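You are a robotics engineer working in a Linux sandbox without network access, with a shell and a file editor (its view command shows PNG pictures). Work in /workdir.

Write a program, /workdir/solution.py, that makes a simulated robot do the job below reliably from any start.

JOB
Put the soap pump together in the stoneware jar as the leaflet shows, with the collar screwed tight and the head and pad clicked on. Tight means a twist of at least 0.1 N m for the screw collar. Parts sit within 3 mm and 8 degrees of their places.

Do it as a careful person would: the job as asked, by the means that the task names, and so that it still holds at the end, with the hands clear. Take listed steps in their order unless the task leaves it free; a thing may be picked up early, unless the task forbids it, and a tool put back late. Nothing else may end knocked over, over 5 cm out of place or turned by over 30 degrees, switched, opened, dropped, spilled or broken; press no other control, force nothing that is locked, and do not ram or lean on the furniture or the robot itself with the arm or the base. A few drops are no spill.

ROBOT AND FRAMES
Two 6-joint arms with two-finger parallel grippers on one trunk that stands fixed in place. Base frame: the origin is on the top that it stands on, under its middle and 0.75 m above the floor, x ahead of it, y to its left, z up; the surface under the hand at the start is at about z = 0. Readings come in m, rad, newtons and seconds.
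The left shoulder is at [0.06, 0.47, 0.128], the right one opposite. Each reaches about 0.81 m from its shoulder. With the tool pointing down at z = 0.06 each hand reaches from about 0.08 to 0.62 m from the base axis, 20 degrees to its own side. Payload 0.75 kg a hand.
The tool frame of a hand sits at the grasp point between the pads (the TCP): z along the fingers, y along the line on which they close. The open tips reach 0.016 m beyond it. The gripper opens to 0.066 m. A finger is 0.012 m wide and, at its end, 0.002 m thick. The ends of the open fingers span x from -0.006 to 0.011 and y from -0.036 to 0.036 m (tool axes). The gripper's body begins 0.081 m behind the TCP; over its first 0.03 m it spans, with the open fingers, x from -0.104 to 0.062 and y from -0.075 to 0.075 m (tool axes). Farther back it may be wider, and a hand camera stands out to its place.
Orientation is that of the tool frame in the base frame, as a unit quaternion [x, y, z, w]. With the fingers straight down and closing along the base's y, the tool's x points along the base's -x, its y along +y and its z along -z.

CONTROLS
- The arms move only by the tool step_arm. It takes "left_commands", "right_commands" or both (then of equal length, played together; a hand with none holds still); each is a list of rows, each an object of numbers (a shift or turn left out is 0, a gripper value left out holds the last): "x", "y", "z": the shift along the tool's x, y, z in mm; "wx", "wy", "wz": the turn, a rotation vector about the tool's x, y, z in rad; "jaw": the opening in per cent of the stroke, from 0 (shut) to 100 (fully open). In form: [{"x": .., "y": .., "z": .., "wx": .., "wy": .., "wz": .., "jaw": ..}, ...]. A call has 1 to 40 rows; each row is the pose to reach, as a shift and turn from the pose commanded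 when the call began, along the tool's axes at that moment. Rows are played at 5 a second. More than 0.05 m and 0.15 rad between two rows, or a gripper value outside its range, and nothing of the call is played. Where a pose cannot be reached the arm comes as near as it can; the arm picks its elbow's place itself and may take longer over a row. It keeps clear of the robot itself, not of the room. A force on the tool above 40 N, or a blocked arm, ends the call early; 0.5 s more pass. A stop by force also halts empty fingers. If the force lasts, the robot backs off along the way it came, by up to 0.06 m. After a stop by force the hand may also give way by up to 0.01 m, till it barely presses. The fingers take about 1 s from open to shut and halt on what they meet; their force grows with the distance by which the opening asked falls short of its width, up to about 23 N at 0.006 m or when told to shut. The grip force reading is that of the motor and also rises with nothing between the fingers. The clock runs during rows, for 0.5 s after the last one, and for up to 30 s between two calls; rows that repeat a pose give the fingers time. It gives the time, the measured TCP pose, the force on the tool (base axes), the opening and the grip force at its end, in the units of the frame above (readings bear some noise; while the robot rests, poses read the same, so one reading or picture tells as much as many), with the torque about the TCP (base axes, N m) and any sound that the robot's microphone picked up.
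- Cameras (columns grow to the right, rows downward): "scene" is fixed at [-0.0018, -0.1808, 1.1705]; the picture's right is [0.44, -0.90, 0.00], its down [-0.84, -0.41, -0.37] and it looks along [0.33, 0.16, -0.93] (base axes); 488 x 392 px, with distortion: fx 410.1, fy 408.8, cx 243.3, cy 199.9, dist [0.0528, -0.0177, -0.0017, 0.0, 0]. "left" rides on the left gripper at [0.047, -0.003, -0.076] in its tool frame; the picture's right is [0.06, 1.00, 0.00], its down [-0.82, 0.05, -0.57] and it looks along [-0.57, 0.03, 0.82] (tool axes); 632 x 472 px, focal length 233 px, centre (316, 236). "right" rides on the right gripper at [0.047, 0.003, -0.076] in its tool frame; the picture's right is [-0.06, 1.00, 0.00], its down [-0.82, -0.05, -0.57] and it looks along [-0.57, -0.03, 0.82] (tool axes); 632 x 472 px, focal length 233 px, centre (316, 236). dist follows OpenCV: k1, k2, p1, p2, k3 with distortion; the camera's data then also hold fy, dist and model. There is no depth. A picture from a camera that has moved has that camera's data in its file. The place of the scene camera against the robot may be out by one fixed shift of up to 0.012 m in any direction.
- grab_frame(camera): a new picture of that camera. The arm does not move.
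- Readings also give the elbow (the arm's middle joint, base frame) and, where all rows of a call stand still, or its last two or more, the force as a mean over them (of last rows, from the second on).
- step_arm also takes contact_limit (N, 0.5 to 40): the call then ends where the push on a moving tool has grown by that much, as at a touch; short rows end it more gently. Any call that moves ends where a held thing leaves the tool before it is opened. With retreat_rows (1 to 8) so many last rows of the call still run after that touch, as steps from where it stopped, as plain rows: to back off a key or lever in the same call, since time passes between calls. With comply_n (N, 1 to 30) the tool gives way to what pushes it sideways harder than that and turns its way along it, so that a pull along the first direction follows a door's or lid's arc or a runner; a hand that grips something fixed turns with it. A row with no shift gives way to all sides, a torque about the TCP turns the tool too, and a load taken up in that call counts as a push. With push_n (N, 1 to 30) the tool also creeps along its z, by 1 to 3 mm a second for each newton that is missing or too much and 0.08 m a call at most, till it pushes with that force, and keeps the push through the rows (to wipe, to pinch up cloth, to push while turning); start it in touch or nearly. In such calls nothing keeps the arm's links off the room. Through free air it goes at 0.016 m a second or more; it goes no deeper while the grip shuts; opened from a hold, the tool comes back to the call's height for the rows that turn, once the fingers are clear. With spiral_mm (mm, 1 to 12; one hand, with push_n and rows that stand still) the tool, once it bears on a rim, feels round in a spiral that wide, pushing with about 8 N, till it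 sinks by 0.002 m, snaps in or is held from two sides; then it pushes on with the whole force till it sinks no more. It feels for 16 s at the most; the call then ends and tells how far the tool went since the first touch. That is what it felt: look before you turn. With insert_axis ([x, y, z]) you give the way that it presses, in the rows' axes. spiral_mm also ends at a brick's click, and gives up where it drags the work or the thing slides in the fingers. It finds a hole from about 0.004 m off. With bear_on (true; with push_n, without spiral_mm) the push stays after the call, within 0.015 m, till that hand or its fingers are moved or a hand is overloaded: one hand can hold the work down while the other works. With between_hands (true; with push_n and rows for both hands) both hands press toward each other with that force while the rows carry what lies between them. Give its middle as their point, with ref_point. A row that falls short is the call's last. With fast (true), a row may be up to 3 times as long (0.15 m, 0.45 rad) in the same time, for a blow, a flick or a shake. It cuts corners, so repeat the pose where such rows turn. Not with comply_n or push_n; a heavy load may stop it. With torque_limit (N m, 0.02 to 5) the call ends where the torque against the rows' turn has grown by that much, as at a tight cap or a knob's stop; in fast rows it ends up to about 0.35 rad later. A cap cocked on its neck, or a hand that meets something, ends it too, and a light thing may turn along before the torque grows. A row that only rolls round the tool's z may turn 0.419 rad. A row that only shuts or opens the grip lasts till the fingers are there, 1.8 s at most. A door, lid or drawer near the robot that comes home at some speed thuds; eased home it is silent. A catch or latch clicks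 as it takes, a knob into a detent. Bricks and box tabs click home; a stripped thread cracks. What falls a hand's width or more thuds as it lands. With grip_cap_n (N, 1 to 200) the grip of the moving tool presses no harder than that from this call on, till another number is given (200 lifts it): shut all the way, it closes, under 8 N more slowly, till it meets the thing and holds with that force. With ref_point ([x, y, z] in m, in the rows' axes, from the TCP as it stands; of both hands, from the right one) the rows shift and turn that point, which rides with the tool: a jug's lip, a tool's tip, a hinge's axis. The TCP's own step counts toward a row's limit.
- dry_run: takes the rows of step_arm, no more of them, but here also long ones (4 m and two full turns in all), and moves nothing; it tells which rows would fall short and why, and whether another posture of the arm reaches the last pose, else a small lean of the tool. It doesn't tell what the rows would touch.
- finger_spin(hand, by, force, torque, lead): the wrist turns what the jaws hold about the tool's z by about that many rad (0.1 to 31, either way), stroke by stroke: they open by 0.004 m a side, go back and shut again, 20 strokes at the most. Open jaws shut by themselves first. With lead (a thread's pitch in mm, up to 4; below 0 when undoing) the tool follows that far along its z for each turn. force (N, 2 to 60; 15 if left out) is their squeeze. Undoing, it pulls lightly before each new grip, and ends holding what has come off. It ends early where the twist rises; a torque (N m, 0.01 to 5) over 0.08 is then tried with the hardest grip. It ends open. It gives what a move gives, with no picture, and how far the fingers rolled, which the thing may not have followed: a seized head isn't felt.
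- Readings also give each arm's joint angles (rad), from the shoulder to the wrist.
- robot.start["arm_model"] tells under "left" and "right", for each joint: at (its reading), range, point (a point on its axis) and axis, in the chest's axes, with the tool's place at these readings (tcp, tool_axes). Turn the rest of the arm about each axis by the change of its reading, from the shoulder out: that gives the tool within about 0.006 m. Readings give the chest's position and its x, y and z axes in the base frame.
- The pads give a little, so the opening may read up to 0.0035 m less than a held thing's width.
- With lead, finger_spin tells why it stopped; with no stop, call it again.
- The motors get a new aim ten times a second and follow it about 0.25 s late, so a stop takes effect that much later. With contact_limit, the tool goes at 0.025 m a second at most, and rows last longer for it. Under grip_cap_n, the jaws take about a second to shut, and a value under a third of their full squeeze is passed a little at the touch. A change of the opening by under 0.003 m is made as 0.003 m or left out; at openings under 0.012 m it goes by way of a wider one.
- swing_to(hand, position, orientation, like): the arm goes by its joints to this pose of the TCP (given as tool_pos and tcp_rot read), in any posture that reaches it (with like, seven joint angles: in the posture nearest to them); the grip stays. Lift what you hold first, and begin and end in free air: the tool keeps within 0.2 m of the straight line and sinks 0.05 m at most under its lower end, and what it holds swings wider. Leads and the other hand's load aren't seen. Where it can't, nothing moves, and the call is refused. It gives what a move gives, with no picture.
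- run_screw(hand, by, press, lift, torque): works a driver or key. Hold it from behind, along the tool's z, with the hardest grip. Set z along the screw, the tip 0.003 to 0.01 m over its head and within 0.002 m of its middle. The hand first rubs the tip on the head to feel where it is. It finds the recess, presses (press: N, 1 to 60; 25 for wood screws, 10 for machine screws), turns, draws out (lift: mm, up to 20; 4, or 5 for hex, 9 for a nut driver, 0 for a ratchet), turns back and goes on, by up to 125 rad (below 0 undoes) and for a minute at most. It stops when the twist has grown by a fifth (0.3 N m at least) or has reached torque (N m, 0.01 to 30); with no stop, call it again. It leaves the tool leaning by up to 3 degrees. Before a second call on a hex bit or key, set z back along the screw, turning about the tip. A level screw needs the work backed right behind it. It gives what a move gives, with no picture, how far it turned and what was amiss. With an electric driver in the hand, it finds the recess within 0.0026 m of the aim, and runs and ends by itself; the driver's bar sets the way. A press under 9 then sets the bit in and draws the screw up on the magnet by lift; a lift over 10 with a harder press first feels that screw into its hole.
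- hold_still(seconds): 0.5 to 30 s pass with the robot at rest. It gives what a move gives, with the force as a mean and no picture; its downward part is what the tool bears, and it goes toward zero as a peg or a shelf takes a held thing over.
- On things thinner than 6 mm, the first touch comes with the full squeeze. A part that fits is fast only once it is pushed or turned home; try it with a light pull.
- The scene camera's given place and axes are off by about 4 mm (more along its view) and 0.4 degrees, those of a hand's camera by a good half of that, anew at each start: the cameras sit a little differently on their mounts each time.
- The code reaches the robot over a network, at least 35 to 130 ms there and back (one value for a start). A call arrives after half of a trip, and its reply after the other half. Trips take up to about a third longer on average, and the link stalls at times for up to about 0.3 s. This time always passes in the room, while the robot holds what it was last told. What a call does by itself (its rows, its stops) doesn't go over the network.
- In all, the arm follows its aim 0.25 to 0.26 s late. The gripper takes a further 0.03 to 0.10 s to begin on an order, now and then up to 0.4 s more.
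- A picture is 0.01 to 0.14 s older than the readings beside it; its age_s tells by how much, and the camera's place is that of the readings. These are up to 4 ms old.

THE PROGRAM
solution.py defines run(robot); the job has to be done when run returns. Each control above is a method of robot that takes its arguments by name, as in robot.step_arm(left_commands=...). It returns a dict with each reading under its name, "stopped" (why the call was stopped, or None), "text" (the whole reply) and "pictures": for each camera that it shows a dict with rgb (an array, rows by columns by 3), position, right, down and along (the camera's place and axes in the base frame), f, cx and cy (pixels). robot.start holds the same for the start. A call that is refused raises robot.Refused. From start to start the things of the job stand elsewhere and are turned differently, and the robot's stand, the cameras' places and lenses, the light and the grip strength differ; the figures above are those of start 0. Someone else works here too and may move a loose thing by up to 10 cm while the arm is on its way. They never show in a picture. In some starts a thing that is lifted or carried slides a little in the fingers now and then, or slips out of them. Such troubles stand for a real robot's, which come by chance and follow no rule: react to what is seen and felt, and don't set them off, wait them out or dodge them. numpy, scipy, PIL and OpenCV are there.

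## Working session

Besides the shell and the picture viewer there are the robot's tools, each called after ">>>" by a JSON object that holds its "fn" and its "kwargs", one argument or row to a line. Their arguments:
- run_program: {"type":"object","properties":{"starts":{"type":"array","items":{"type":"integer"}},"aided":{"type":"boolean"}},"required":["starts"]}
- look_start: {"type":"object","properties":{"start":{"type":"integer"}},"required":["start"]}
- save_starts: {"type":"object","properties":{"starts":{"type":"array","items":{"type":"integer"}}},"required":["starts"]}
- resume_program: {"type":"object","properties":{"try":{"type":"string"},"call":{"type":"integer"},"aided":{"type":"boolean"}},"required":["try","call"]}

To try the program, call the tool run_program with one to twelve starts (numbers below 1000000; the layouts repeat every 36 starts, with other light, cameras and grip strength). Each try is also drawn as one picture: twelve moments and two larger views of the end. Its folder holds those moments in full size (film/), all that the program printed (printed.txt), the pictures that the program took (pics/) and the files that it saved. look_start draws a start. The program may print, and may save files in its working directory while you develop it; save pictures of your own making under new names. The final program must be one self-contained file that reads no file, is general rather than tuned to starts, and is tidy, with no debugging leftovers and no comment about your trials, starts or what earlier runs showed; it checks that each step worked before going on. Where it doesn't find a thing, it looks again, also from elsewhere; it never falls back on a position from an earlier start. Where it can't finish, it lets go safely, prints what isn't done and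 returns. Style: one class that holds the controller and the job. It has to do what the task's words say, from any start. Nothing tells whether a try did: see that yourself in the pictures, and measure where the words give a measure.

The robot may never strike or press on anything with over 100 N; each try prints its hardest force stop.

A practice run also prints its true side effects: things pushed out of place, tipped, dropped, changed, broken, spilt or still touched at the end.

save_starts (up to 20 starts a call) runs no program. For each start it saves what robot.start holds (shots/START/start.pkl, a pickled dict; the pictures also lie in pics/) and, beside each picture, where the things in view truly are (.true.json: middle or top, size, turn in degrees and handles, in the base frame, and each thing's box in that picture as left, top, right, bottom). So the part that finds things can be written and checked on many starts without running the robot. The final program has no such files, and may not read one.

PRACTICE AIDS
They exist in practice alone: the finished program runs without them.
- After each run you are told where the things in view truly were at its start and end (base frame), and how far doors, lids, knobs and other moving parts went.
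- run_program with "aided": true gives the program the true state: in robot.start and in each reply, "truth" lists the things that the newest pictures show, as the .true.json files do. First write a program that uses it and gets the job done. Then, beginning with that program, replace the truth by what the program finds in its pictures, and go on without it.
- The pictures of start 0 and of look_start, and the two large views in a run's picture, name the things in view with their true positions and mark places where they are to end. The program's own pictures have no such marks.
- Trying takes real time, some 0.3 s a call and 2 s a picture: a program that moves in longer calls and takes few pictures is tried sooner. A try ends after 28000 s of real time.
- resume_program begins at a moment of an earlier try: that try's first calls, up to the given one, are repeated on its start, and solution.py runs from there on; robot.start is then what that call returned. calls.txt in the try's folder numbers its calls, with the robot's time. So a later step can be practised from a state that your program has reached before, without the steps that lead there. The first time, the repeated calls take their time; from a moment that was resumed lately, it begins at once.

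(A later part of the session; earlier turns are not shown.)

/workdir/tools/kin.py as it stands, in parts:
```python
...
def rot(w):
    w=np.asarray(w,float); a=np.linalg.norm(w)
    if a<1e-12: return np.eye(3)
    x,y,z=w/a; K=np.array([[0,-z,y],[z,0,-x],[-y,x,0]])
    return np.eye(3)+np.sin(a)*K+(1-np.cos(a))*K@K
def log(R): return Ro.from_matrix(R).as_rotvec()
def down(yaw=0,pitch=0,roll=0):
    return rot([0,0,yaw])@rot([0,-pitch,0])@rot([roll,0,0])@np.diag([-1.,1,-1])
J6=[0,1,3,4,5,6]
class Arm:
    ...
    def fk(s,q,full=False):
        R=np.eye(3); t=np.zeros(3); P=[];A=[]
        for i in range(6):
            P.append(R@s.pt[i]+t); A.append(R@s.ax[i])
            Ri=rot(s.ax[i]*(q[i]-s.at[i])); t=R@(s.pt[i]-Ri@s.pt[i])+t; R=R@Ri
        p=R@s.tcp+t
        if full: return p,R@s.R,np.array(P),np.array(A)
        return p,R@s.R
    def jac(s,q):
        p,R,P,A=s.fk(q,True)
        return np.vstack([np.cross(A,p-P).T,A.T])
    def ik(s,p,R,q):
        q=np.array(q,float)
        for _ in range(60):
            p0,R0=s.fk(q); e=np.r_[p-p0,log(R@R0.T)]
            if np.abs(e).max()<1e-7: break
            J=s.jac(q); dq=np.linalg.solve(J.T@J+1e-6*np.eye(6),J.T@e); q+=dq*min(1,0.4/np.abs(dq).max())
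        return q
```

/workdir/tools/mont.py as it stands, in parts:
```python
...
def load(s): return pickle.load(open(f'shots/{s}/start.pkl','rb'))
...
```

```bash
cd /workdir; cat > tools/an1.py <<'E'
import sys,pickle; sys.path.insert(0,'tools')
from kin import *
np.set_printoptions(precision=1,suppress=True,linewidth=200)
st,L=pickle.load(open('runs/006_start0/log.pkl','rb'))
arm=Arm(st)
for i,(tag,p,R,r) in enumerate(L):
    q=np.array(r['left_joint angles'])[J6]
    pm=np.array(r['left_tool_pos']); Rm=Ro.from_quat(r['left_tcp_rot']).as_matrix()
    qm=arm.ik(pm,Rm,q); qc=arm.ik(p,R,q)
    tau=arm.jac(q).T@np.r_[r['left_contact_force'],r['left_ft_torque']]
    if i<36 or 66<i<112: print(i,tag,(p-L[0][1])*1e3,'e',(pm-p)*1e3,'dq',(qm-qc)*1e3,'rd',np.abs(q-qm).max().round(4),'tau',tau*10)
print(min((r['left_tool_pos'][2],i) for i,(t,p,R,r) in enumerate(L)))
print([(i,r['stopped']) for i,(t,p,R,r) in enumerate(L) if r['stopped']])
E
python3 tools/an1.py
```

```text
0 swing [0. 0. 0.] e [-0.9  3.5 -7.5] dq [-4.3  6.6 15.6 -0.4  3.8  7.3] rd 0.0015 tau [ 0.9  5.6 20.1  0.6 13.5  0.5]
1 hold [0. 0. 0.] e [-0.5  2.9 -7.2] dq [-4.4  7.3 13.5  0.7  2.6  7.3] rd 0.0007 tau [-0.3  3.6 16.  -0.6 11.6  0.4]
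2 hold [0. 0. 0.] e [-0.4  2.7 -7.1] dq [-4.2  8.1 12.   0.7  3.3  7.5] rd 0.0021 tau [ 1.1  4.4 16.6  0.8 11.3  0.5]
3 line0 [2. 0. 0.] e [-2.2  2.1 -7.6] dq [-0.1  3.2 20.9 -0.  -2.5  9. ] rd 0.0014 tau [-0.3  4.2 14.3 -0.2  9.7  0.5]
4 line0 [4. 0. 0.] e [-2.4  0.3 -7.6] dq [ 3.2  7.2 14.9 -0.1 -0.5  7.8] rd 0.0027 tau [ 3.4  6.8 21.8  1.6 13.5  0.8]
5 line0 [6. 0. 0.] e [-3.4 -0.4 -8.7] dq [ 5.9  6.  20.4 -0.1 -4.8  8.7] rd 0.0015 tau [ 0.9  5.  17.7  0.7 11.4  0.9]
6 line0 [8. 0. 0.] e [-3.7 -0.2 -8.7] dq [ 6.1  4.5 22.5 -0.2 -5.5  6.9] rd 0.0011 tau [ 1.3  6.6 20.4  0.8 12.7  1. ]
7 line0 [10.  0.  0.] e [-3.9 -0.6 -8.7] dq [ 7.   4.9 22.  -0.2 -5.3  7.9] rd 0.0022 tau [ 6.8  7.7 20.2  3.2 11.9  0.5]
8 line0 [12.  0.  0.] e [-3.2 -0.2 -8.5] dq [ 5.3  5.8 19.9 -0.3 -4.1  8. ] rd 0.0015 tau [ 1.   5.9 18.9  0.3 11.8  0.9]
9 line0 [14.  0.  0.] e [-3.8 -0.8 -8.2] dq [ 7.2  5.6 19.2 -0.3 -3.2  9.9] rd 0.0018 tau [ 2.4  8.8 20.7  1.6 11.9  1. ]
10 line0 [16.  0.  0.] e [-3.7 -0.9 -8.2] dq [ 7.2  6.  18.5 -0.4 -3.   9.9] rd 0.0013 tau [-1.5  2.9 17.6 -0.9 12.7  0.7]
11 line0 [14.  0.  0.] e [-1.2 -1.  -8.2] dq [ 3.6 13.6  7.  -0.4  0.9  6.3] rd 0.0019 tau [ 2.2 -2.3 -0.8  0.7  1.   0. ]
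12 line0 [12.  0.  0.] e [ 0.8 -0.8 -9.7] dq [-0.  20.1  2.4  0.3  0.9  2.7] rd 0.0011 tau [ -0.5  -8.2 -15.9  -0.1  -8.3   0.3]
13 line0 [10.  0.  0.] e [  2.   -0.1 -11.1] dq [-2.5 23.4  2.2 -0.9  0.4  0.2] rd 0.0023 tau [ -0.1  -1.2 -14.3  -0.7 -11.   -0.8]
14 line0 [8. 0. 0.] e [  3.6   0.4 -13.9] dq [-5.8 31.   0.2 -0.6  1.  -3.1] rd 0.0012 tau [  2.2   5.3 -14.9   0.8 -15.1  -0.7]
15 line0 [6. 0. 0.] e [  4.3   0.9 -14.2] dq [-8.1 33.1 -1.7  0.1  2.8 -3.5] rd 0.0015 tau [  0.1  -5.4 -21.   -0.4 -14.1  -1. ]
16 line0 [4. 0. 0.] e [  3.9   0.6 -14.4] dq [-7.1 32.7 -0.2  0.3  1.7 -2.5] rd 0.0017 tau [ -2.   -2.4 -19.8  -1.3 -14.6  -0.9]
17 line0 [2. 0. 0.] e [  3.6   0.7 -13.9] dq [-6.9 31.6 -0.1  0.4  2.7 -4.1] rd 0.002 tau [ -0.4  -1.  -19.1  -0.8 -14.5  -0.7]
18 line0 [0. 0. 0.] e [  3.2   0.3 -14.4] dq [-5.4 30.   4.1 -0.2 -1.8 -2.6] rd 0.0023 tau [ -2.6  -0.5 -17.1  -1.7 -13.2  -0.9]
19 line0 [-2.  0.  0.] e [  3.    0.2 -14.6] dq [-5.  29.6  5.4 -0.1 -2.7 -0.4] rd 0.002 tau [ -0.1  -0.4 -19.6  -0.6 -15.4  -0.8]
20 line0 [-4.  0.  0.] e [  3.2   0.2 -13.6] dq [-5.4 30.3  1.3  0.   0.8 -0.8] rd 0.0025 tau [  0.3   1.3 -15.9  -0.1 -13.5  -0.6]
21 line0 [-6.  0.  0.] e [  3.4   1.  -13.6] dq [-7.1 28.7  3.7  0.1 -0.1 -2.5] rd 0.0011 tau [ -4.8  -0.7 -18.6  -2.5 -14.3  -0.7]
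22 line0 [-8.  0.  0.] e [  3.1   0.8 -13.5] dq [-6.4 28.4  4.   0.2 -0.1 -1.8] rd 0.0011 tau [ -0.7  -2.3 -21.2  -0.9 -15.5  -0.8]
23 line0 [-10.   0.   0.] e [  3.4   0.8 -13.3] dq [-6.9 29.2  2.3  0.3  0.8 -2.3] rd 0.0012 tau [ -3.8  -3.  -19.3  -2.  -13.1  -0.4]
24 line0 [-12.   0.   0.] e [  2.9   0.6 -14. ] dq [-5.9 28.3  6.1  0.4 -2.1 -1.3] rd 0.0015 tau [  0.8  -1.5 -18.6  -0.3 -13.6  -0.8]
25 line0 [-14.   0.   0.] e [  2.6   0.5 -13.6] dq [-5.3 27.8  5.7  0.5 -1.1 -0.7] rd 0.0013 tau [ -3.4  -4.2 -20.8  -2.  -14.   -0.7]
26 line0 [-16.   0.   0.] e [  3.3   0.9 -13.1] dq [-7.2 28.6  2.9  0.6  0.8 -2.6] rd 0.0014 tau [  3.3  -0.1 -17.9   0.5 -13.7  -1.1]
27 line0 [-14.   0.   0.] e [  0.    1.1 -13.4] dq [-2.1 19.4 17.1  0.7 -4.2  2.5] rd 0.0024 tau [-6.2  4.6  2.6 -3.4 -1.  -0.4]
28 line0 [-12.   0.   0.] e [ -2.    1.  -13.2] dq [ 1.3 14.4 23.7  0.7 -5.7  5.9] rd 0.0016 tau [ 0.5  8.  10.7  0.   3.9  0. ]
29 line0 [-10.   0.   0.] e [ -3.1   0.2 -10.2] dq [ 4.6  9.  21.2  0.2 -4.2  9.2] rd 0.0014 tau [ 2.2  8.2 15.6  1.2  7.1  0.6]
30 line0 [-8.  0.  0.] e [-4.2 -0.4 -7.9] dq [ 7.2  4.5 20.   0.4 -3.  10. ] rd 0.0029 tau [-2.2  6.1 18.6 -0.9 11.   1. ]
31 line0 [-6.  0.  0.] e [-4.6 -0.4 -7.8] dq [ 7.4  1.5 24.   1.4 -6.6 10.2] rd 0.0014 tau [ 2.9  4.7 19.8  1.3 13.   0.6]
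32 line0 [-4.  0.  0.] e [-4.1  0.2 -8.1] dq [ 5.6  1.1 25.5  1.3 -7.7  8.4] rd 0.0022 tau [ 3.4  6.6 19.5  2.1 11.4  0.7]
33 line0 [-2.  0.  0.] e [-4.  -0.5 -8.3] dq [ 7.1  5.  20.5  0.2 -4.   9.8] rd 0.0022 tau [ 3.3  0.8 18.1  1.5 13.8  0.3]
34 line0 [0. 0. 0.] e [-3.7 -0.5 -8.4] dq [ 6.6  5.7 19.8  0.1 -4.   9.3] rd 0.0014 tau [ 6.5  8.9 22.9  3.4 13.3  0.8]
35 line1 [0. 2. 0.] e [-3.1 -1.9 -8.1] dq [ 8.  11.  11.1  0.1 -0.5  8.9] rd 0.0025 tau [2.9 2.4 7.4 1.7 4.7 0.8]
67 line2 [0. 0. 2.] e [ -1.   -2.5 -16.1] dq [ 5.8 28.5 12.1 -0.2 -3.8  8.5] rd 0.0025 tau [ 0.9  5.2 -7.9  0.7 -9.5  0.9]
68 line2 [0. 0. 4.] e [ -1.9  -1.4 -17.4] dq [ 5.2 27.4 18.2  0.2 -2.5  8. ] rd 0.0021 tau [ 3.5 11.1  7.8  2.  -0.5  0.8]
69 line2 [0. 0. 6.] e [ -1.9  -1.4 -17.4] dq [ 5.2 27.1 18.7  0.2 -2.7  8. ] rd 0.002 tau [ 0.6  7.8  4.4  0.3 -1.3  0.4]
70 line2 [0. 0. 8.] e [ -1.9  -1.4 -17.2] dq [ 4.7 24.8 21.4  1.3 -5.7  7.5] rd 0.0012 tau [-1.9  6.1  4.1 -0.5 -0.6  0.6]
71 line2 [ 0.  0. 10.] e [ -1.9  -1.4 -16.4] dq [ 4.7 24.6 19.   1.3 -3.1  7.5] rd 0.0016 tau [-0.9 10.4  7.7 -0.   0.2  0.5]
72 line2 [ 0.  0. 12.] e [ -1.9  -1.1 -16.6] dq [ 4.2 23.4 21.5  1.3 -4.4  7.1] rd 0.0024 tau [ 2.3 11.   8.6  1.1  0.4  0.4]
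73 line2 [ 0.  0. 14.] e [ -1.8  -1.5 -14.7] dq [ 4.9 20.  20.   0.9 -5.8  7.7] rd 0.0029 tau [ 1.   8.  10.8  0.3  4.1  0.3]
74 line2 [ 0.  0. 16.] e [ -1.6  -1.2 -15.4] dq [ 4.6 21.3 20.6 -0.2 -5.   7.3] rd 0.0017 tau [0.5 7.  9.3 0.  3.2 0.2]
75 line2 [ 0.  0. 14.] e [ -1.4  -1.5 -13.1] dq [ 4.3 21.6 12.2  0.9  0.3  7.1] rd 0.0008 tau [0.5 5.5 7.4 0.5 3.9 0.6]
76 line2 [ 0.  0. 12.] e [ -0.4  -2.3 -11.1] dq [ 4.2 22.6  4.   0.5  1.3  7. ] rd 0.001 tau [ -1.    1.2 -10.4  -0.3  -8.9   0.4]
77 line2 [ 0.  0. 10.] e [  0.   -2.7 -10.1] dq [ 4.9 22.4  0.8 -1.   0.9  7.6] rd 0.0017 tau [  1.3  -6.9 -16.5   0.6  -9.2   0.6]
78 line2 [0. 0. 8.] e [ -0.1  -2.4 -10.9] dq [ 3.9 24.2  1.   0.5  2.7  6.7] rd 0.0024 tau [  0.7  -5.  -18.4   0.4 -12.1   0.7]
79 line2 [0. 0. 6.] e [ -0.1  -2.3 -11.3] dq [ 4.1 22.6  4.6 -0.3 -1.2  6.8] rd 0.001 tau [ -0.1  -4.  -16.    0.3 -10.1   0.5]
80 line2 [0. 0. 4.] e [ -0.2  -2.4 -11.8] dq [ 3.7 25.5  2.   1.2  2.2  6.6] rd 0.0021 tau [  5.2  -6.  -16.6   2.3  -9.6   0.4]
81 line2 [0. 0. 2.] e [ -0.6  -2.  -12.7] dq [ 4.2 25.4  5.3  0.1  1.7  6.9] rd 0.0013 tau [  1.1   0.5 -15.6   0.  -12.6   0. ]
82 line2 [0. 0. 0.] e [  0.1  -2.4 -11.5] dq [ 3.6 25.4  1.2  0.4  1.3  6.4] rd 0.001 tau [ -0.3  -5.9 -17.9  -0.3 -11.    0.4]
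83 line2 [ 0.  0. -2.] e [ -0.3  -2.2 -12.5] dq [ 4.4 25.8  3.9 -0.6  0.7  7.1] rd 0.0026 tau [ -1.7  -0.9 -17.4  -0.6 -13.2   0.4]
84 line2 [ 0.  0. -4.] e [ -0.1  -2.  -12. ] dq [ 3.3 24.2  4.7  0.4 -1.   6. ] rd 0.0022 tau [  4.3  -3.  -17.7   2.  -12.4   0.2]
85 line2 [ 0.  0. -6.] e [ -0.5  -1.8 -13.1] dq [ 3.7 26.   5.6  0.1  0.6  6.5] rd 0.0008 tau [  2.5  -5.7 -20.7   1.  -13.2   0.5]
86 line2 [ 0.  0. -8.] e [ -0.7  -1.7 -13.2] dq [ 3.9 25.5  6.8  0.1  0.   6.6] rd 0.0024 tau [  1.3  -3.2 -16.9   0.3 -11.3   0.4]
87 line2 [  0.   0. -10.] e [ -0.2  -1.9 -12.8] dq [ 2.9 25.7  5.1  1.2 -1.1  5.7] rd 0.0014 tau [  0.9  -1.  -18.    0.5 -13.5   0.3]
88 line2 [  0.   0. -12.] e [ -0.1  -2.  -11.9] dq [ 3.3 25.   3.1  0.4 -0.2  6. ] rd 0.001 tau [  5.1  -5.9 -21.6   2.3 -13.7   0.5]
89 line2 [  0.   0. -14.] e [ -0.1  -2.1 -11.9] dq [ 3.4 25.5  2.4  0.4 -0.   6.2] rd 0.001 tau [  3.   -2.9 -16.3   1.2 -11.    0.3]
90 line2 [  0.   0. -16.] e [ -0.4  -1.9 -12.1] dq [ 3.2 25.8  2.7  1.2  1.3  6. ] rd 0.0017 tau [ -2.5  -3.2 -16.6  -1.2 -10.9   0.2]
91 line2 [  0.   0. -14.] e [ -0.7  -1.5 -14.1] dq [ 3.5 25.7  9.4  0.1 -2.8  6.3] rd 0.0018 tau [ 2.9  3.2 -9.2  1.7 -9.6  0.8]
92 line2 [  0.   0. -12.] e [ -1.8  -0.1 -15.9] dq [ 2.8 23.7 18.5  0.4 -3.7  5.5] rd 0.0016 tau [ 0.6  9.5  6.8  0.6 -0.5  0.6]
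93 line2 [  0.   0. -10.] e [ -1.7  -0.5 -16. ] dq [ 3.3 24.7 17.4  0.5 -3.5  6. ] rd 0.0016 tau [ 4.8 12.7  9.6  2.2  0.3  0.4]
94 line2 [ 0.  0. -8.] e [ -1.7  -0.3 -15.9] dq [ 3.  23.9 18.3  0.4 -3.6  5.7] rd 0.0011 tau [-1.   8.7  5.4 -0.3 -0.9  0.7]
95 line2 [ 0.  0. -6.] e [ -2.   -0.3 -16.3] dq [ 3.4 22.8 21.3  0.5 -5.5  6.2] rd 0.0006 tau [ 4.  10.4 10.1  2.4  2.1  1.1]
96 line2 [ 0.  0. -4.] e [ -1.7  -0.2 -15.8] dq [ 2.8 23.  19.3  0.4 -3.7  5.5] rd 0.0013 tau [-1.2 10.3 12.4 -0.5  3.7  0.6]
97 line2 [ 0.  0. -2.] e [ -1.6  -0.2 -15.3] dq [ 2.6 23.  17.7  0.4 -2.   5.4] rd 0.0031 tau [ 2.7 12.7 10.6  1.2  1.1  0.6]
98 line2 [0. 0. 0.] e [ -1.6  -0.1 -15.6] dq [ 2.8 21.  21.6 -0.3 -5.8  7.4] rd 0.001 tau [ 2.3 10.9  9.8  1.6  1.2  0.6]
99 hold [0. 0. 0.] e [ -1.5  -0.2 -14.9] dq [ 2.3 19.6 21.2  0.8 -6.6  6.9] rd 0.0016 tau [-2.7  7.   5.7 -0.9  0.   0.8]
100 hold [0. 0. 0.] e [ -1.2  -0.4 -14.2] dq [ 2.5 19.7 18.8  0.1 -6.1  7.1] rd 0.0014 tau [1.5 4.2 4.3 0.9 0.4 0.3]
101 rand [-32.6 -59.1 -45.9] e [  2.2   2.2 -12.6] dq [-4.3 25.8  1.1 -6.4  5.  11.8] rd 0.0021 tau [ -1.5   1.9 -14.5   0.5 -11.    0.7]
102 hold [-32.6 -59.1 -45.9] e [  2.    2.2 -12.6] dq [-3.9 25.4  1.7 -6.4  4.8 12.2] rd 0.002 tau [ -8.2   2.5 -12.6  -2.6 -10.1   0.1]
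103 rand [-38.7  78.8   4.4] e [ -0.8  -1.3 -10.1] dq [ 3.8 20.3  8.   1.  -0.3 -5.7] rd 0.0015 tau [ 1.2  5.2 -6.6  0.5 -7.8 -0.5]
104 rand [  11.5 -129.9   23. ] e [  2.9   3.1 -10.4] dq [ -7.2   1.2  32.   -2.1 -11.1   3.1] rd 0.0017 tau [ 1.2 12.9 22.9 -1.1 20.1  0.8]
105 rand [-100.1  -13.2  -47.2] e [  1.4   0.7 -10. ] dq [-5.1 27.  -1.2  2.3  6.   8.8] rd 0.0018 tau [ -3.5  -0.4 -17.2  -0.4 -11.2   0.6]
106 rand [-36.9 -24.9  49.7] e [-2.2 -0.  -7.6] dq [  3.4   5.4  18.1   1.4  -1.3 -10.8] rd 0.0016 tau [ 1.3  3.2 17.   2.2 13.1 -0.5]
107 hold [-36.9 -24.9  49.7] e [-1.8 -0.3 -7.6] dq [ 2.3  4.9 18.7  3.4 -4.6 -7. ] rd 0.0023 tau [ 0.1  4.2 10.2  1.   6.6 -0.7]
108 rand [-22.3 -23.3 -36.5] e [ -1.1  -0.3 -11.9] dq [ 4.  23.7  4.5 -3.9  3.3  6.5] rd 0.0012 tau [  3.7  -4.1 -15.    2.   -8.9   0.7]
109 rand [-62.8 126.8  43.4] e [ 1.7 -1.1 -7. ] dq [ 2.4 16.9  5.6 -3.1 -4.3  6.9] rd 0.0014 tau [  1.6  -3.7 -16.6   2.1  -9.6   0.5]
110 rand [-41.1 -38.6 -10.8] e [-0.1  3.7 -7.9] dq [ -5.2   4.7  20.5  -0.6  -2.6 -10.3] rd 0.0012 tau [-4.1  0.9 16.9 -2.9 13.8 -1.1]
111 rand [-143.2  109.8   28.7] e [ 0.1 -1.4 -4.8] dq [ 6.3 14.3  3.4 -2.7 -0.8 11.5] rd 0.0025 tau [ -1.7   1.7 -11.8   1.6  -9.    1. ]
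(0.113, 180)
[(151, 'stopped in row 5 (left hand): the arm was blocked (upper arm on something outside); the commanded pose is now the measured one')]
```

View /workdir/runs/006_start0/film.png

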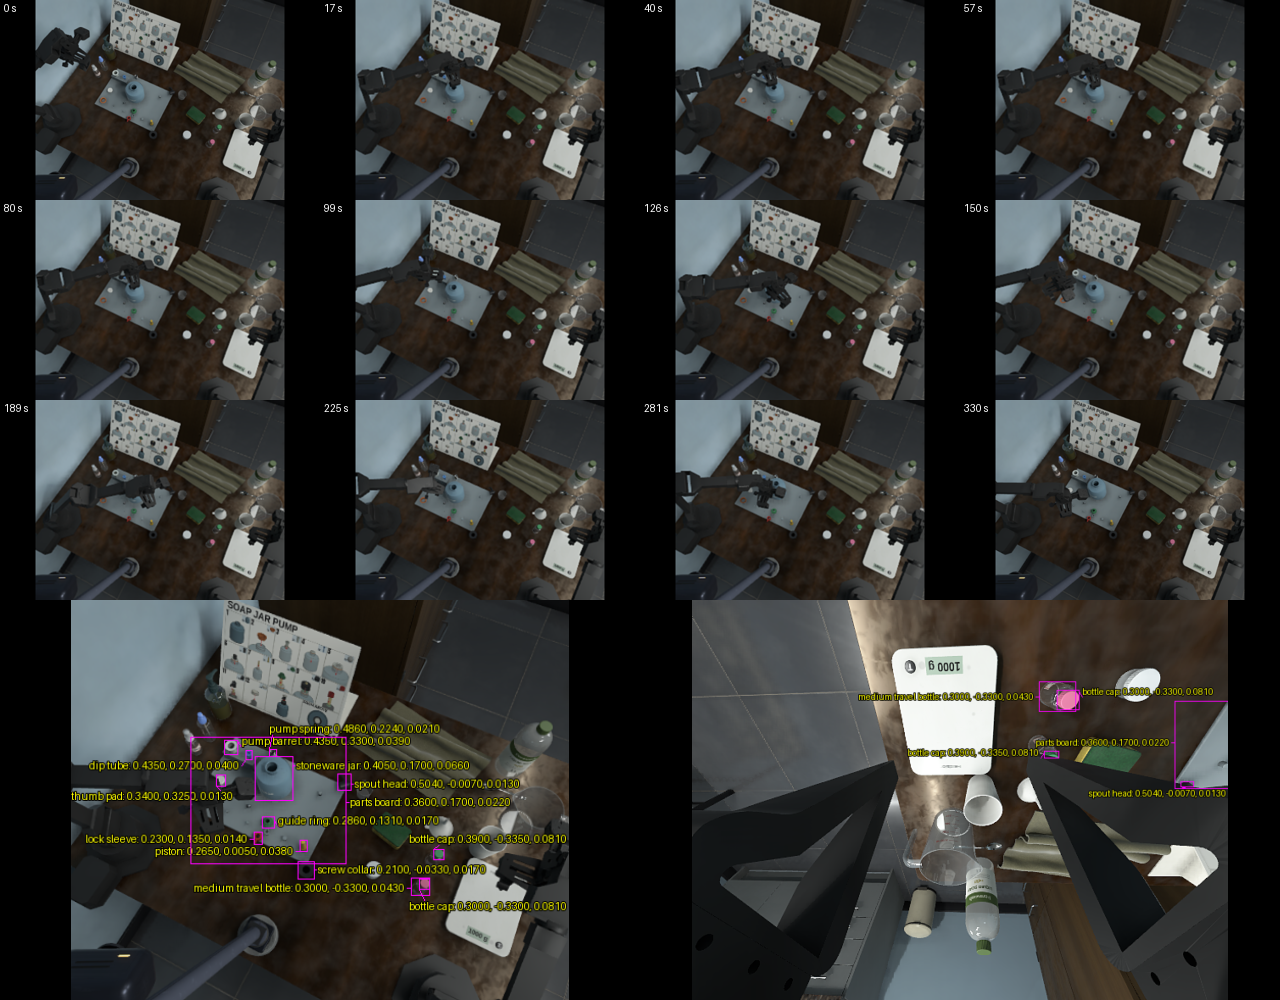

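```bash
cd /workdir; cat > tools/an2.py <<'E'
import sys,pickle; sys.path.insert(0,'tools')
from kin import *
import matplotlib
E
cat > tools/an2.py <<'E'
import sys,pickle; sys.path.insert(0,'tools')
from kin import *
np.set_printoptions(precision=1,suppress=True,linewidth=200)
st,L=pickle.load(open('runs/006_start0/log.pkl','rb'))
arm=Arm(st)
E=[]
for i,(tag,p,R,r) in enumerate(L):
    q=np.array(r['left_joint angles'])[J6]
    pf,Rf=arm.fk(q); E.append(np.r_[(pf-r['left_tool_pos'])*1e3,log(Rf@Ro.from_quat(r['left_tcp_rot']).as_matrix().T)*1e3])
print('fk err mean',np.mean(E,0),'sd',np.std(E,0))
for i in (149,150,151,152): print(i,L[i][1].round(3).tolist(),L[i][3]['left_tool_pos'],L[i][3]['left_joint angles'],L[i][3]['left_elbow'])
print('max elbow y',sorted([(r['left_elbow'][1],r['left_elbow'][0],i) for i,(t,p,R,r) in enumerate(L)])[-5:])
prev=None
for i,(tag,p,R,r) in enumerate(L[:151]):
    q=np.array(r['left_joint angles'])[J6]; qc=arm.ik(p,R,q)
    if i>100 or i<28 : print(i,tag,'q',q.round(2).tolist(),'move',((qc-prev)*1e3 if prev is not None else 0),'dq',(q-qc)*1e3)
    prev=qc
E
python3 tools/an2.py
```

```text
fk err mean [ 0.1 -0.1 -0.2 -0.1 -0.2  0.2] sd [0.2 0.2 0.3 1.1 1.1 1.1]
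149 [0.355, 0.125, 0.241] [0.3146, 0.1438, 0.2135] [0.97, 0.175, 0.0, 1.401, -0.129, 1.555, 0.19] [0.1231, 0.3789, 0.4131]
150 [0.239, 0.204, 0.19] [0.1909, 0.2033, 0.1666] [1.204, -0.068, 0.0, 1.874, -0.133, 1.511, 1.161] [0.074, 0.434, 0.431]
151 [0.257, 0.319, 0.25] [0.1873, 0.278, 0.2029] [1.147, -0.436, 0.0, 2.093, -0.185, 1.48, 0.78] [0.03, 0.536, 0.4249]
152 [0.257, 0.319, 0.25] [0.1857, 0.2767, 0.2033] [1.147, -0.436, 0.0, 2.091, -0.176, 1.48, 0.785] [0.03, 0.536, 0.4249]
max elbow y [(0.518, 0.021, 174), (0.5211, -0.004, 115), (0.5333, 0.0211, 168), (0.536, 0.03, 151), (0.536, 0.03, 152)]
0 swing q [0.75, 0.28, 1.25, 0.0, 1.64, 0.01] move 0 dq [-4.2  6.3 17.1  0.   2.3  7.8]
1 hold q [0.75, 0.28, 1.24, 0.0, 1.64, 0.01] move [ 0.  0. -0. -0.  0.  0.] dq [-4.2  7.3 14.1  0.   2.3  7.8]
2 hold q [0.75, 0.28, 1.24, 0.0, 1.64, 0.01] move [0. 0. 0. 0. 0. 0.] dq [-4.2  7.3 14.1  0.   2.3  7.8]
3 line0 q [0.75, 0.29, 1.24, 0.0, 1.64, 0.01] move [-3.1  5.6 -8.2 -0.   2.6 -3.1] dq [-0.   3.7 22.3  0.  -2.4  7.9]
4 line0 q [0.75, 0.29, 1.23, 0.0, 1.64, 0.0] move [-3.1  5.6 -8.3 -0.   2.7 -3.1] dq [ 3.   5.1 17.5  0.  -3.   6.9]
5 line0 q [0.75, 0.3, 1.22, 0.0, 1.64, 0.0] move [-3.1  5.7 -8.4 -0.   2.7 -3.1] dq [ 5.1  6.5 18.9  0.  -5.7  9. ]
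6 line0 q [0.75, 0.3, 1.22, 0.0, 1.64, -0.0] move [-3.   5.7 -8.5 -0.   2.8 -3. ] dq [ 6.2  4.8 22.3  0.  -6.5  8.1]
7 line0 q [0.74, 0.31, 1.21, 0.0, 1.64, -0.0] move [-3.   5.7 -8.5 -0.   2.8 -3. ] dq [ 7.2  4.  22.9  0.  -6.3 10.1]
8 line0 q [0.74, 0.32, 1.2, 0.0, 1.65, -0.01] move [-3.   5.8 -8.6 -0.   2.9 -3. ] dq [ 5.2  7.2 18.5  0.  -4.1  9.1]
9 line0 q [0.74, 0.32, 1.19, 0.0, 1.65, -0.01] move [-3.   5.8 -8.8 -0.   2.9 -3. ] dq [ 6.2  6.4 19.3  0.  -5.   9.1]
10 line0 q [0.74, 0.33, 1.18, 0.0, 1.66, -0.01] move [-3.   5.9 -8.9 -0.   3.  -3. ] dq [ 8.1  5.5 17.1  0.  -4.  10. ]
11 line0 q [0.74, 0.33, 1.18, 0.0, 1.66, -0.01] move [ 3.  -5.9  8.9  0.  -3.   3. ] dq [ 3.2 13.4  6.3  0.  -1.   5.1]
12 line0 q [0.74, 0.33, 1.18, 0.0, 1.65, -0.01] move [ 3.  -5.8  8.8  0.  -2.9  3. ] dq [ 0.2 19.2  3.5  0.  -0.1  2.1]
13 line0 q [0.74, 0.33, 1.19, 0.0, 1.65, -0.01] move [ 3.  -5.8  8.7  0.  -2.9  3. ] dq [-2.8 25.  -0.1  0.   0.7 -0.9]
14 line0 q [0.74, 0.33, 1.2, 0.0, 1.65, -0.01] move [ 3.  -5.7  8.5  0.  -2.8  3. ] dq [-5.8 30.8  1.3  0.   0.5 -1.9]
15 line0 q [0.74, 0.33, 1.2, 0.0, 1.65, -0.01] move [ 3.  -5.7  8.5  0.  -2.8  3. ] dq [-6.9 32.5 -1.1  0.   1.3 -3. ]
16 line0 q [0.74, 0.32, 1.21, 0.0, 1.64, -0.01] move [ 3.1 -5.7  8.4  0.  -2.7  3.1] dq [-7.  33.1  0.5  0.  -0.  -3.1]
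17 line0 q [0.74, 0.31, 1.22, 0.0, 1.64, -0.0] move [ 3.1 -5.6  8.3  0.  -2.7  3.1] dq [-6.  31.7 -0.7  0.   2.6 -2.1]
18 line0 q [0.75, 0.31, 1.23, 0.0, 1.64, 0.0] move [ 3.1 -5.6  8.2  0.  -2.6  3.1] dq [-6.2 32.3  3.1  0.  -1.7 -2.2]
19 line0 q [0.75, 0.3, 1.24, 0.0, 1.63, 0.0] move [ 3.1 -5.5  8.1  0.  -2.6  3.1] dq [-6.3 30.8  6.   0.  -2.2 -2.4]
20 line0 q [0.75, 0.3, 1.25, 0.0, 1.63, 0.01] move [ 3.1 -5.5  8.   0.  -2.5  3.1] dq [-5.4 29.3  3.   0.  -1.7 -1.5]
21 line0 q [0.76, 0.29, 1.26, 0.0, 1.63, 0.01] move [ 3.2 -5.4  7.9  0.  -2.5  3.2] dq [-6.6 29.7  4.1  0.  -1.2 -2.7]
22 line0 q [0.76, 0.28, 1.26, 0.0, 1.63, 0.01] move [ 3.2 -5.4  7.8  0.  -2.4  3.2] dq [-6.8 29.1  3.3  0.   0.2 -2.9]
23 line0 q [0.76, 0.28, 1.27, 0.0, 1.62, 0.02] move [ 3.2 -5.4  7.7  0.  -2.4  3.2] dq [-6.  29.5  2.6  0.   0.6 -1.1]
24 line0 q [0.77, 0.27, 1.28, 0.0, 1.62, 0.02] move [ 3.2 -5.3  7.7  0.  -2.3  3.2] dq [-6.2 29.8  4.9  0.  -1.1 -0.3]
25 line0 q [0.77, 0.27, 1.29, 0.0, 1.62, 0.02] move [ 3.3 -5.3  7.6  0.  -2.3  3.3] dq [-4.5 28.1  4.3  0.   0.2 -0.6]
26 line0 q [0.77, 0.26, 1.3, 0.0, 1.62, 0.03] move [ 3.3 -5.2  7.5  0.  -2.2  3.3] dq [-5.8 28.3  3.9  0.   0.4 -1.9]
27 line0 q [0.77, 0.26, 1.3, 0.0, 1.62, 0.03] move [-3.3  5.2 -7.5 -0.   2.2 -3.3] dq [-2.5 21.1 16.3  0.  -1.8  1.4]
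101 rand q [0.83, 0.22, 1.52, 0.13, 1.21, -1.23] move [   84.9   -78.6   288.9   142.5  -435.6 -1240.6] dq [-4.1 26.9  0.2 -8.5  4.8 11.3]
102 hold q [0.83, 0.22, 1.52, 0.13, 1.21, -1.23] move [-0.  0. -0.  0.  0.  0.] dq [-4.1 24.9  2.2 -8.5  4.8 11.3]
103 rand q [0.72, -0.16, 1.82, -0.09, 1.24, 1.09] move [-122.3 -380.2  294.4 -236.    39.1 2328.5] dq [ 5.3 21.1  7.8  0.5  0.7 -4.2]
104 rand q [0.85, 0.65, 0.6, 0.16, 1.75, -0.79] move [  139.7   826.9 -1245.8   255.8   519.1 -1882. ] dq [ -7.4   1.1  33.5  -3.3 -12.4   4.8]
105 rand q [0.92, 0.04, 1.75, 0.08, 1.26, -0.95] move [  64.6 -635.2 1185.6  -85.  -505.8 -164.9] dq [-5.  27.3 -0.   1.7  4.4 10.7]
106 rand q [0.93, 0.28, 1.09, -0.16, 1.8, 1.18] move [   5.4  266.1 -681.4 -235.4  547.7 2149.7] dq [  3.6   5.2  18.4   3.1  -2.3 -10. ]
107 hold q [0.93, 0.28, 1.09, -0.16, 1.8, 1.18] move [-0.  0. -0. -0.  0. -0.] dq [ 3.6  5.2 16.4  3.1 -3.3 -8. ]
108 rand q [0.82, 0.24, 1.45, 0.03, 1.4, 0.52] move [-114.8  -60.7  371.9  194.2 -408.4 -685.6] dq [ 4.4 23.9  4.5 -3.1  2.1  7.6]
109 rand q [0.53, -0.18, 1.68, 0.1, 1.61, -0.39] move [-281.9 -409.   228.3   62.9  221.5 -909.7] dq [ 2.3 17.9  5.2 -3.  -3.5  8.3]
110 rand q [0.86, 0.35, 1.19, 0.04, 1.72, 0.91] move [ 335.4  538.4 -503.7  -59.3  107.6 1322.4] dq [-5.2  4.6 19.9  0.3 -3.1 -9.1]
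111 rand q [0.6, -0.35, 1.9, 0.29, 1.58, -0.86] move [ -267.5  -707.8   732.7   254.4  -139.2 -1786.1] dq [ 5.3 14.3  4.2 -3.1 -1.9  9. ]
112 hold q [0.6, -0.35, 1.9, 0.29, 1.58, -0.86] move [ 0.  0. -0. -0.  0.  0.] dq [ 5.3 12.3  4.2 -3.1 -1.9  9. ]
113 rand q [0.96, 0.31, 1.24, 0.2, 1.58, 0.63] move [ 367.1  668.4 -683.1  -99.2   -0.4 1504.9] dq [ -8.8   7.   19.3   0.1   0.5 -10.9]
114 rand q [1.03, 0.38, 1.23, -0.05, 1.61, 0.22] move [  67.4   61.4   16.1 -251.    24.9 -424. ] dq [-5.2  8.6 -0.8  5.1  3.7  5.1]
115 rand q [0.68, -0.47, 2.12, -0.01, 1.3, -0.92] move [ -356.8  -846.4   882.9    45.6  -306.3 -1143.4] dq [ 6.5 14.   3.2 -1.5  2.9  5.5]
116 rand q [0.69, -0.3, 1.96, -0.19, 1.4, -0.02] move [  11.3  173.8 -181.2 -185.    96.7  913.1] dq [ 0.2  2.2 20.4  3.6  0.3 -5.6]
117 hold q [0.69, -0.3, 1.95, -0.19, 1.4, -0.02] move [-0.  0. -0. -0.  0. -0.] dq [ 0.2  2.2 18.4  3.6  0.3 -5.6]
118 rand q [0.76, 0.34, 1.09, -0.12, 1.68, 0.02] move [  76.9  638.6 -869.7   77.7  287.1   45.7] dq [-6.7  4.5 22.2  0.8 -3.8 -6.3]
119 rand q [0.7, 0.02, 1.55, 0.07, 1.76, 0.99] move [ -69.7 -337.4  478.3  188.6   73.4  964.9] dq [ 5.  24.   2.9 -2.8 -2.2 -5.2]
120 rand q [0.59, 0.07, 1.72, -0.34, 1.39, 1.14] move [-105.8   76.3  168.7 -417.5 -369.   150.5] dq [ 5.8  1.7  7.2  6.7 -3.2 -5.7]
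121 rand q [0.62, -0.44, 1.91, 0.05, 1.59, 0.74] move [  31.6 -524.2  199.4  400.4  193.6 -416.1] dq [ 1.3 12.9  1.8 -4.7  4.2  8.4]
122 hold q [0.62, -0.44, 1.92, 0.05, 1.59, 0.74] move [ 0. -0.  0. -0.  0.  0.] dq [ 1.3 10.9  3.8 -2.7  4.2  5.4]
123 rand q [0.57, 0.01, 1.7, -0.17, 1.47, 0.22] move [ -52.3  461.1 -234.8 -227.8 -111.6 -520.6] dq [ 5.6  3.8 18.7  1.1 -0.1  9. ]
124 rand q [0.76, -0.17, 1.8, 0.2, 1.68, -1.28] move [  204.9  -197.2   112.8   380.7   211.1 -1496.7] dq [-8.4 16.  11.8 -4.6 -1.3  6.7]
125 rand q [0.62, 0.28, 1.13, 0.27, 1.82, -1.13] move [-154.3  466.7 -679.7   70.8  139.8  160.6] dq [ 3.9  5.4 16.6 -6.4 -3.  -6.8]
126 rand q [0.87, 0.17, 1.27, 0.12, 1.79, 0.11] move [ 262.6 -135.7  157.6 -165.2  -29.3 1244.1] dq [-6.7 27.1  4.   2.8 -1.7 -3.9]
127 hold q [0.87, 0.17, 1.27, 0.12, 1.79, 0.11] move [0. 0. 0. 0. 0. 0.] dq [-6.7 27.1  4.   2.8 -1.7 -3.9]
128 rand q [0.83, 0.46, 1.1, 0.03, 1.52, -0.52] move [ -56.3  309.1 -178.5  -85.3 -281.6 -636. ] dq [ 3.7 10.  14.4  3.1  5.9  1.1]
129 rand q [0.71, 0.1, 1.6, -0.01, 1.26, -0.2] move [-118.7 -381.9  510.2  -34.7 -251.6  319.4] dq [ 5.3 26.8  3.2 -1.2  0.5 -4.4]
130 rand q [0.71, 0.26, 1.29, 0.1, 1.37, 0.15] move [   6.6  186.  -332.8  108.5  116.8  359.8] dq [ -2.3   2.9  24.   -1.7  -6.3 -10.2]
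131 rand q [0.68, -0.12, 1.92, -0.09, 1.46, 0.84] move [ -42.2 -393.5  647.8 -194.5   84.1  692.3] dq [ 6.  19.4  2.2  4.8 -1.5 -7.5]
132 hold q [0.67, -0.12, 1.92, -0.09, 1.46, 0.84] move [ 0. -0. -0.  0.  0.  0.] dq [ 5.  18.4  2.2  4.8 -1.5 -7.5]
133 rand q [1.14, 0.1, 1.64, -0.05, 1.51, 0.4] move [ 473.5  237.4 -294.8   43.3   53.3 -457.1] dq [-4.5  2.  20.1  1.5 -3.8  5.6]
134 rand q [0.88, 0.78, 0.3, -0.01, 2.1, -0.88] move [ -288.3   673.9 -1313.9    55.5   579.4 -1453.1] dq [ 30.8  12.   -0.  -12.    9.8 174.6]
135 rand q [0.8, -0.31, 1.89, -0.16, 1.64, -0.06] move [-229.1 -977.5 1433.6 -164.2 -474.8  693.2] dq [ 170.9 -109.4  149.4   -1.8   20.7  303.4]
136 rand q [0.73, 0.09, 1.6, 0.05, 1.36, 1.34] move [  40.2  418.8 -361.9  250.7 -165.5 1506.8] dq [  65.7 -121.2  220.3  -42.5  -91.8  197.6]
137 hold q [0.73, 0.09, 1.6, 0.05, 1.36, 1.34] move [ 0.  0. -0.  0.  0.  0.] dq [  65.7 -120.2  218.3  -42.5  -91.8  197.6]
138 rand q [0.75, -0.01, 1.64, -0.28, 1.61, 1.48] move [   5.8 -120.5   74.7 -371.3  153.5  103.8] dq [  78.9 -100.7  185.7   -3.2    2.7  238.8]
139 rand q [0.86, 0.26, 1.46, 0.01, 1.25, 0.57] move [ 136.1  243.6 -179.   347.3 -268.3 -885.2] dq [ 47.8 -82.3 183.7 -57.5 -85.1 210. ]
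140 rand q [0.75, -0.27, 1.92, 0.02, 1.61, 0.47] move [-203.5 -493.1  483.3  -59.   307.6 -180. ] dq [ 150.4 -115.2  160.4   14.5  -38.6  292. ]
141 rand q [1.04, 0.66, 0.52, -0.05, 2.19, 0.36] move [  425.3   807.9 -1233.6   -80.6   535.5   -23.5] dq [ 15.   10.9   0.   23.1   7.8 207.5]
142 hold q [1.04, 0.66, 0.52, -0.05, 2.19, 0.36] move [ 0. -0.  0. -0.  0. -0.] dq [ 15.   12.9  -0.   23.1   7.8 207.5]
143 rand q [0.57, 0.07, 1.66, 0.17, 1.39, -0.67] move [-474.2 -370.2  770.6  254.1 -614.4 -999.4] dq [  17.2 -209.9  370.4  -13.  -175.8  172. ]
144 rand q [0.86, -0.15, 1.7, -0.05, 1.5, -0.74] move [ 204.9 -284.4  158.  -191.1   17.8 -179.1] dq [  95.3 -151.4  249.4  -37.9  -80.6  284. ]
145 rand q [1.05, 0.07, 1.73, 0.12, 1.43, 0.72] move [ 209.8  153.2  110.5  119.1  -34.9 1498.6] dq [  77.5  -82.6  171.9   10.  -121.6  243.4]
146 rand q [0.82, -0.05, 1.65, -0.12, 1.3, 0.89] move [-225.8  -40.9 -209.2 -145.6 -163.6  157.3] dq [  71.3 -163.7  296.1  -81.4  -86.   253.1]
147 hold q [0.82, -0.06, 1.65, -0.12, 1.3, 0.89] move [-0. -0.  0.  0. -0. -0.] dq [  71.3 -165.7  294.1  -83.4  -87.   255.1]
148 rand q [1.19, 0.22, 1.27, 0.08, 1.56, 0.52] move [ 380.7  177.7 -255.9  153.2  289.6 -351.6] dq [  62.7  -65.4  177.9  -38.6 -120.6  231.6]
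149 rand q [0.97, 0.18, 1.4, -0.13, 1.56, 0.19] move [-211.3    7.1   41.4 -231.4  -24.6 -338.9] dq [  57.  -119.5  263.6  -15.3  -96.   245.5]
150 rand q [1.2, -0.07, 1.87, -0.13, 1.51, 1.16] move [ 168.2 -341.2  630.2  -48.5 -111.9  914.3] dq [122.8 -21.3 106.3  29.3 -28.  302.2]
```

```bash
cd /workdir; python3 - <<'E'
import sys,pickle; sys.path.insert(0,'tools')
from kin import *
st,L=pickle.load(open('runs/006_start0/log.pkl','rb'))
for i in (134,141):
    print(L[i][1]); print('\n'.join(l for l in L[i][3]['text'].split('\n') if not l.startswith(('right_','chest'))));print([k for k in L[i][3]])
arm=Arm(st)
print(arm.pt,arm.ax)
E
```

```text
[0.40876029 0.06804513 0.25647783]
time: 170.8
left_tool_pos: [0.3841, 0.076, 0.2379]
left_tcp_rot: [0.771, 0.636, 0.003, -0.025]
left_contact_force: [-4.5, 4.9, -2.2]
left_ft_torque: [0.02, -0.05, 0.05]
left_finger_gap: 0.066
left_grasp_force: 0.1
left_joint angles: [0.885, 0.785, 0.0, 0.305, -0.007, 2.103, -0.883]
left_elbow: [0.2211, 0.2731, 0.298]
left hand out of reach, approached as far as the arm can: row 9 (row 9: the arm is stretched; short by 0.006 m and 0.035 rad)
left joints allow a turn about the tool's z of: [2.094, -3.84]
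['stopped', 'text', 'time', 'left_tool_pos', 'left_tcp_rot', 'left_contact_force', 'left_ft_torque', 'left_finger_gap', 'left_grasp_force', 'left_joint angles', 'left_elbow', 'left hand out of reach, approached as far as the arm can', 'right_tool_pos', 'right_tcp_rot', 'right_contact_force', 'right_ft_torque', 'right_finger_gap', 'right_grasp_force', 'right_joint angles', 'right_elbow', "left joints allow a turn about the tool's z of", 'chest position', 'chest axes']
[0.32468695 0.05668069 0.26819427]
time: 187.8
left_tool_pos: [0.3001, 0.073, 0.2461]
left_tcp_rot: [0.319, 0.94, 0.092, -0.075]
left_contact_force: [-4.6, 7.3, -4.0]
left_ft_torque: [-0.08, 0.01, 0.03]
left_finger_gap: 0.066
left_grasp_force: 0.0
left_joint angles: [1.044, 0.663, 0.0, 0.522, -0.049, 2.189, 0.365]
left_elbow: [0.1768, 0.2699, 0.328]
left hand out of reach, approached as far as the arm can: row 9 (row 9: joint 5 at its end (1 is at the shoulder); short by 0.02 m and 0.035 rad)
left joints allow a turn about the tool's z of: [3.316, -2.618]
['stopped', 'text', 'time', 'left_tool_pos', 'left_tcp_rot', 'left_contact_force', 'left_ft_torque', 'left_finger_gap', 'left_grasp_force', 'left_joint angles', 'left_elbow', 'left hand out of reach, approached as far as the arm can', 'right_tool_pos', 'right_tcp_rot', 'right_contact_force', 'right_ft_torque', 'right_finger_gap', 'right_grasp_force', 'right_joint angles', 'right_elbow', "left joints allow a turn about the tool's z of", 'chest position', 'chest axes']
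[[0.06   0.47   0.0799]
 [0.06   0.47   0.1279]
 [0.0381 0.4812 0.4328]
 [0.2001 0.3983 0.5156]
 [0.2811 0.3568 0.5571]
 [0.2797 0.3575 0.4523]] [[ 0.00000000e+00  0.00000000e+00 -1.00000000e+00]
 [ 4.55792787e-01  8.90085915e-01  0.00000000e+00]
 [ 4.55792787e-01  8.90085915e-01  0.00000000e+00]
 [-8.10113910e-01  4.14907124e-01 -4.14207112e-01]
 [ 4.55713537e-01  8.90126442e-01  3.00008912e-04]
 [ 1.36997092e-02 -7.39984290e-03  9.99878773e-01]]
```

```bash
cd /workdir; cat > tools/dev.py <<'E'
import sys,pickle
from kin import *
class C:
    def __init__(s, robot):
        s.r=robot; s.last=robot.start; s.arm=Arm(robot.start); s.log=[]; s.pics=[]
        s.qc=s.q(); s.truth={}
    def q(s): return np.array(s.last['left_joint angles'])[J6]
    def rec(s,tag):
        s.log.append((tag,s.qc.copy(),{k:v for k,v in s.last.items() if k!='pictures'}))
        if s.last['stopped'] or 'out of reach' in s.last['text']:
            print('STOP',tag,s.last['stopped'],[l for l in s.last['text'].split('\n') if 'reach' in l]); s.qc=s.q()
    def swing(s,p,R):
        q=s.arm.ik(np.array(p),R,s.q())
        s.last=s.r.swing_to(hand='left',position=list(map(float,p)),orientation=list(map(float,Ro.from_matrix(R).as_quat())),like=list(map(float,np.insert(q,2,0))))
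        s.qc=q; s.rec('swing')
    def ok(s,q):
        P=s.arm.fk(q,True)[2]
        return q[2]>0.42 and P[2][1]<0.505 and (q>s.arm.rng[:,0]+.08).all() and (q<s.arm.rng[:,1]-.08).all()
    def play(s,qs,tag='',jaw=None,**k):
        for i in range(0,len(qs),40):
            p0,R0=s.arm.fk(s.qc); rows=[]
            for q in qs[i:i+40]:
                p,R=s.arm.fk(q); d=R0.T@(p-p0)*1e3; w=log(R0.T@R)
                rows.append(dict(zip(('x','y','z','wx','wy','wz'),map(float,np.r_[d,w]))))
                if jaw is not None: rows[-1]['jaw']=jaw
            s.last=s.r.step_arm(left_commands=rows,**k); s.qc=np.array(q); s.rec(tag)
    def move(s,p,R,tag='',hold=1,**k):
        p=np.array(p,float); p0,R0=s.arm.fk(s.qc); w=log(R@R0.T)
        n=int(max(1,np.ceil(np.linalg.norm(p-p0)/0.03),np.ceil(np.linalg.norm(w)/0.12)))
        qs=[];q=s.qc
        for f in np.arange(1,n+1)/n:
            q=s.arm.ik(p0+(p-p0)*f,rot(w*f)@R0,q); qs.append(q)
        s.play(qs+[q]*hold,tag,**k)
    def jmove(s,q,tag='',hold=1,**k):
        d=q-s.qc; n=int(np.ceil(max(np.abs(d[:3]).sum()*0.55/0.04,np.abs(d).sum()/0.14,1)))
        s.play([s.qc+d*f for f in np.arange(1,n+1)/n]+[q]*hold,tag,**k)
    def pic(s,cam='left',tag=''):
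        g=s.r.grab_frame(camera=cam); p=dict(g['pictures'][cam]); p['q']=s.q(); p['tag']=tag; p['cam']=cam; p['truth']=g.get('truth'); p['read']=s.log[-1][2]; p['qc']=s.qc.copy()
        s.pics.append(p); return p
    def save(s): pickle.dump((s.r.start,s.log,s.pics),open('log.pkl','wb'))
E
cat > solution.py <<'E'
import sys,time; sys.path.insert(0,'/workdir/tools')
from dev import *
def run(robot):
    c=C(robot); rng=np.random.default_rng(1); t0=time.time()
    seal=[t for t in robot.start['truth'] if t['name']=='neck seal'][0]['centre']
    b=np.array(seal[:2])+[0.095,-0.155]
    c.swing((b[0],b[1]+.05,0.25),down(-0.5)); c.pic()
    n=0
    while n<36:
        p=np.r_[b+[rng.uniform(-0.1,0.14),rng.uniform(-0.17,0.15)],rng.uniform(0.18,0.27)]
        az=np.arctan2(p[1]-0.47,p[0]-0.06)
        R=rot(np.r_[rng.uniform(-.35,.35,2),0])@down(az+rng.uniform(-1.5,1.5))
        q=c.arm.ik(p,R,[-az,0.2,1.3,0,1.6,0])
        if not c.ok(q) or np.linalg.norm(c.arm.fk(q)[0]-p)>1e-4 or abs(q[3])>1: continue
        c.jmove(q,'rand'); c.pic(); n+=1
    c.save(); print(time.time()-t0)
E
```

```text
(no output)
```

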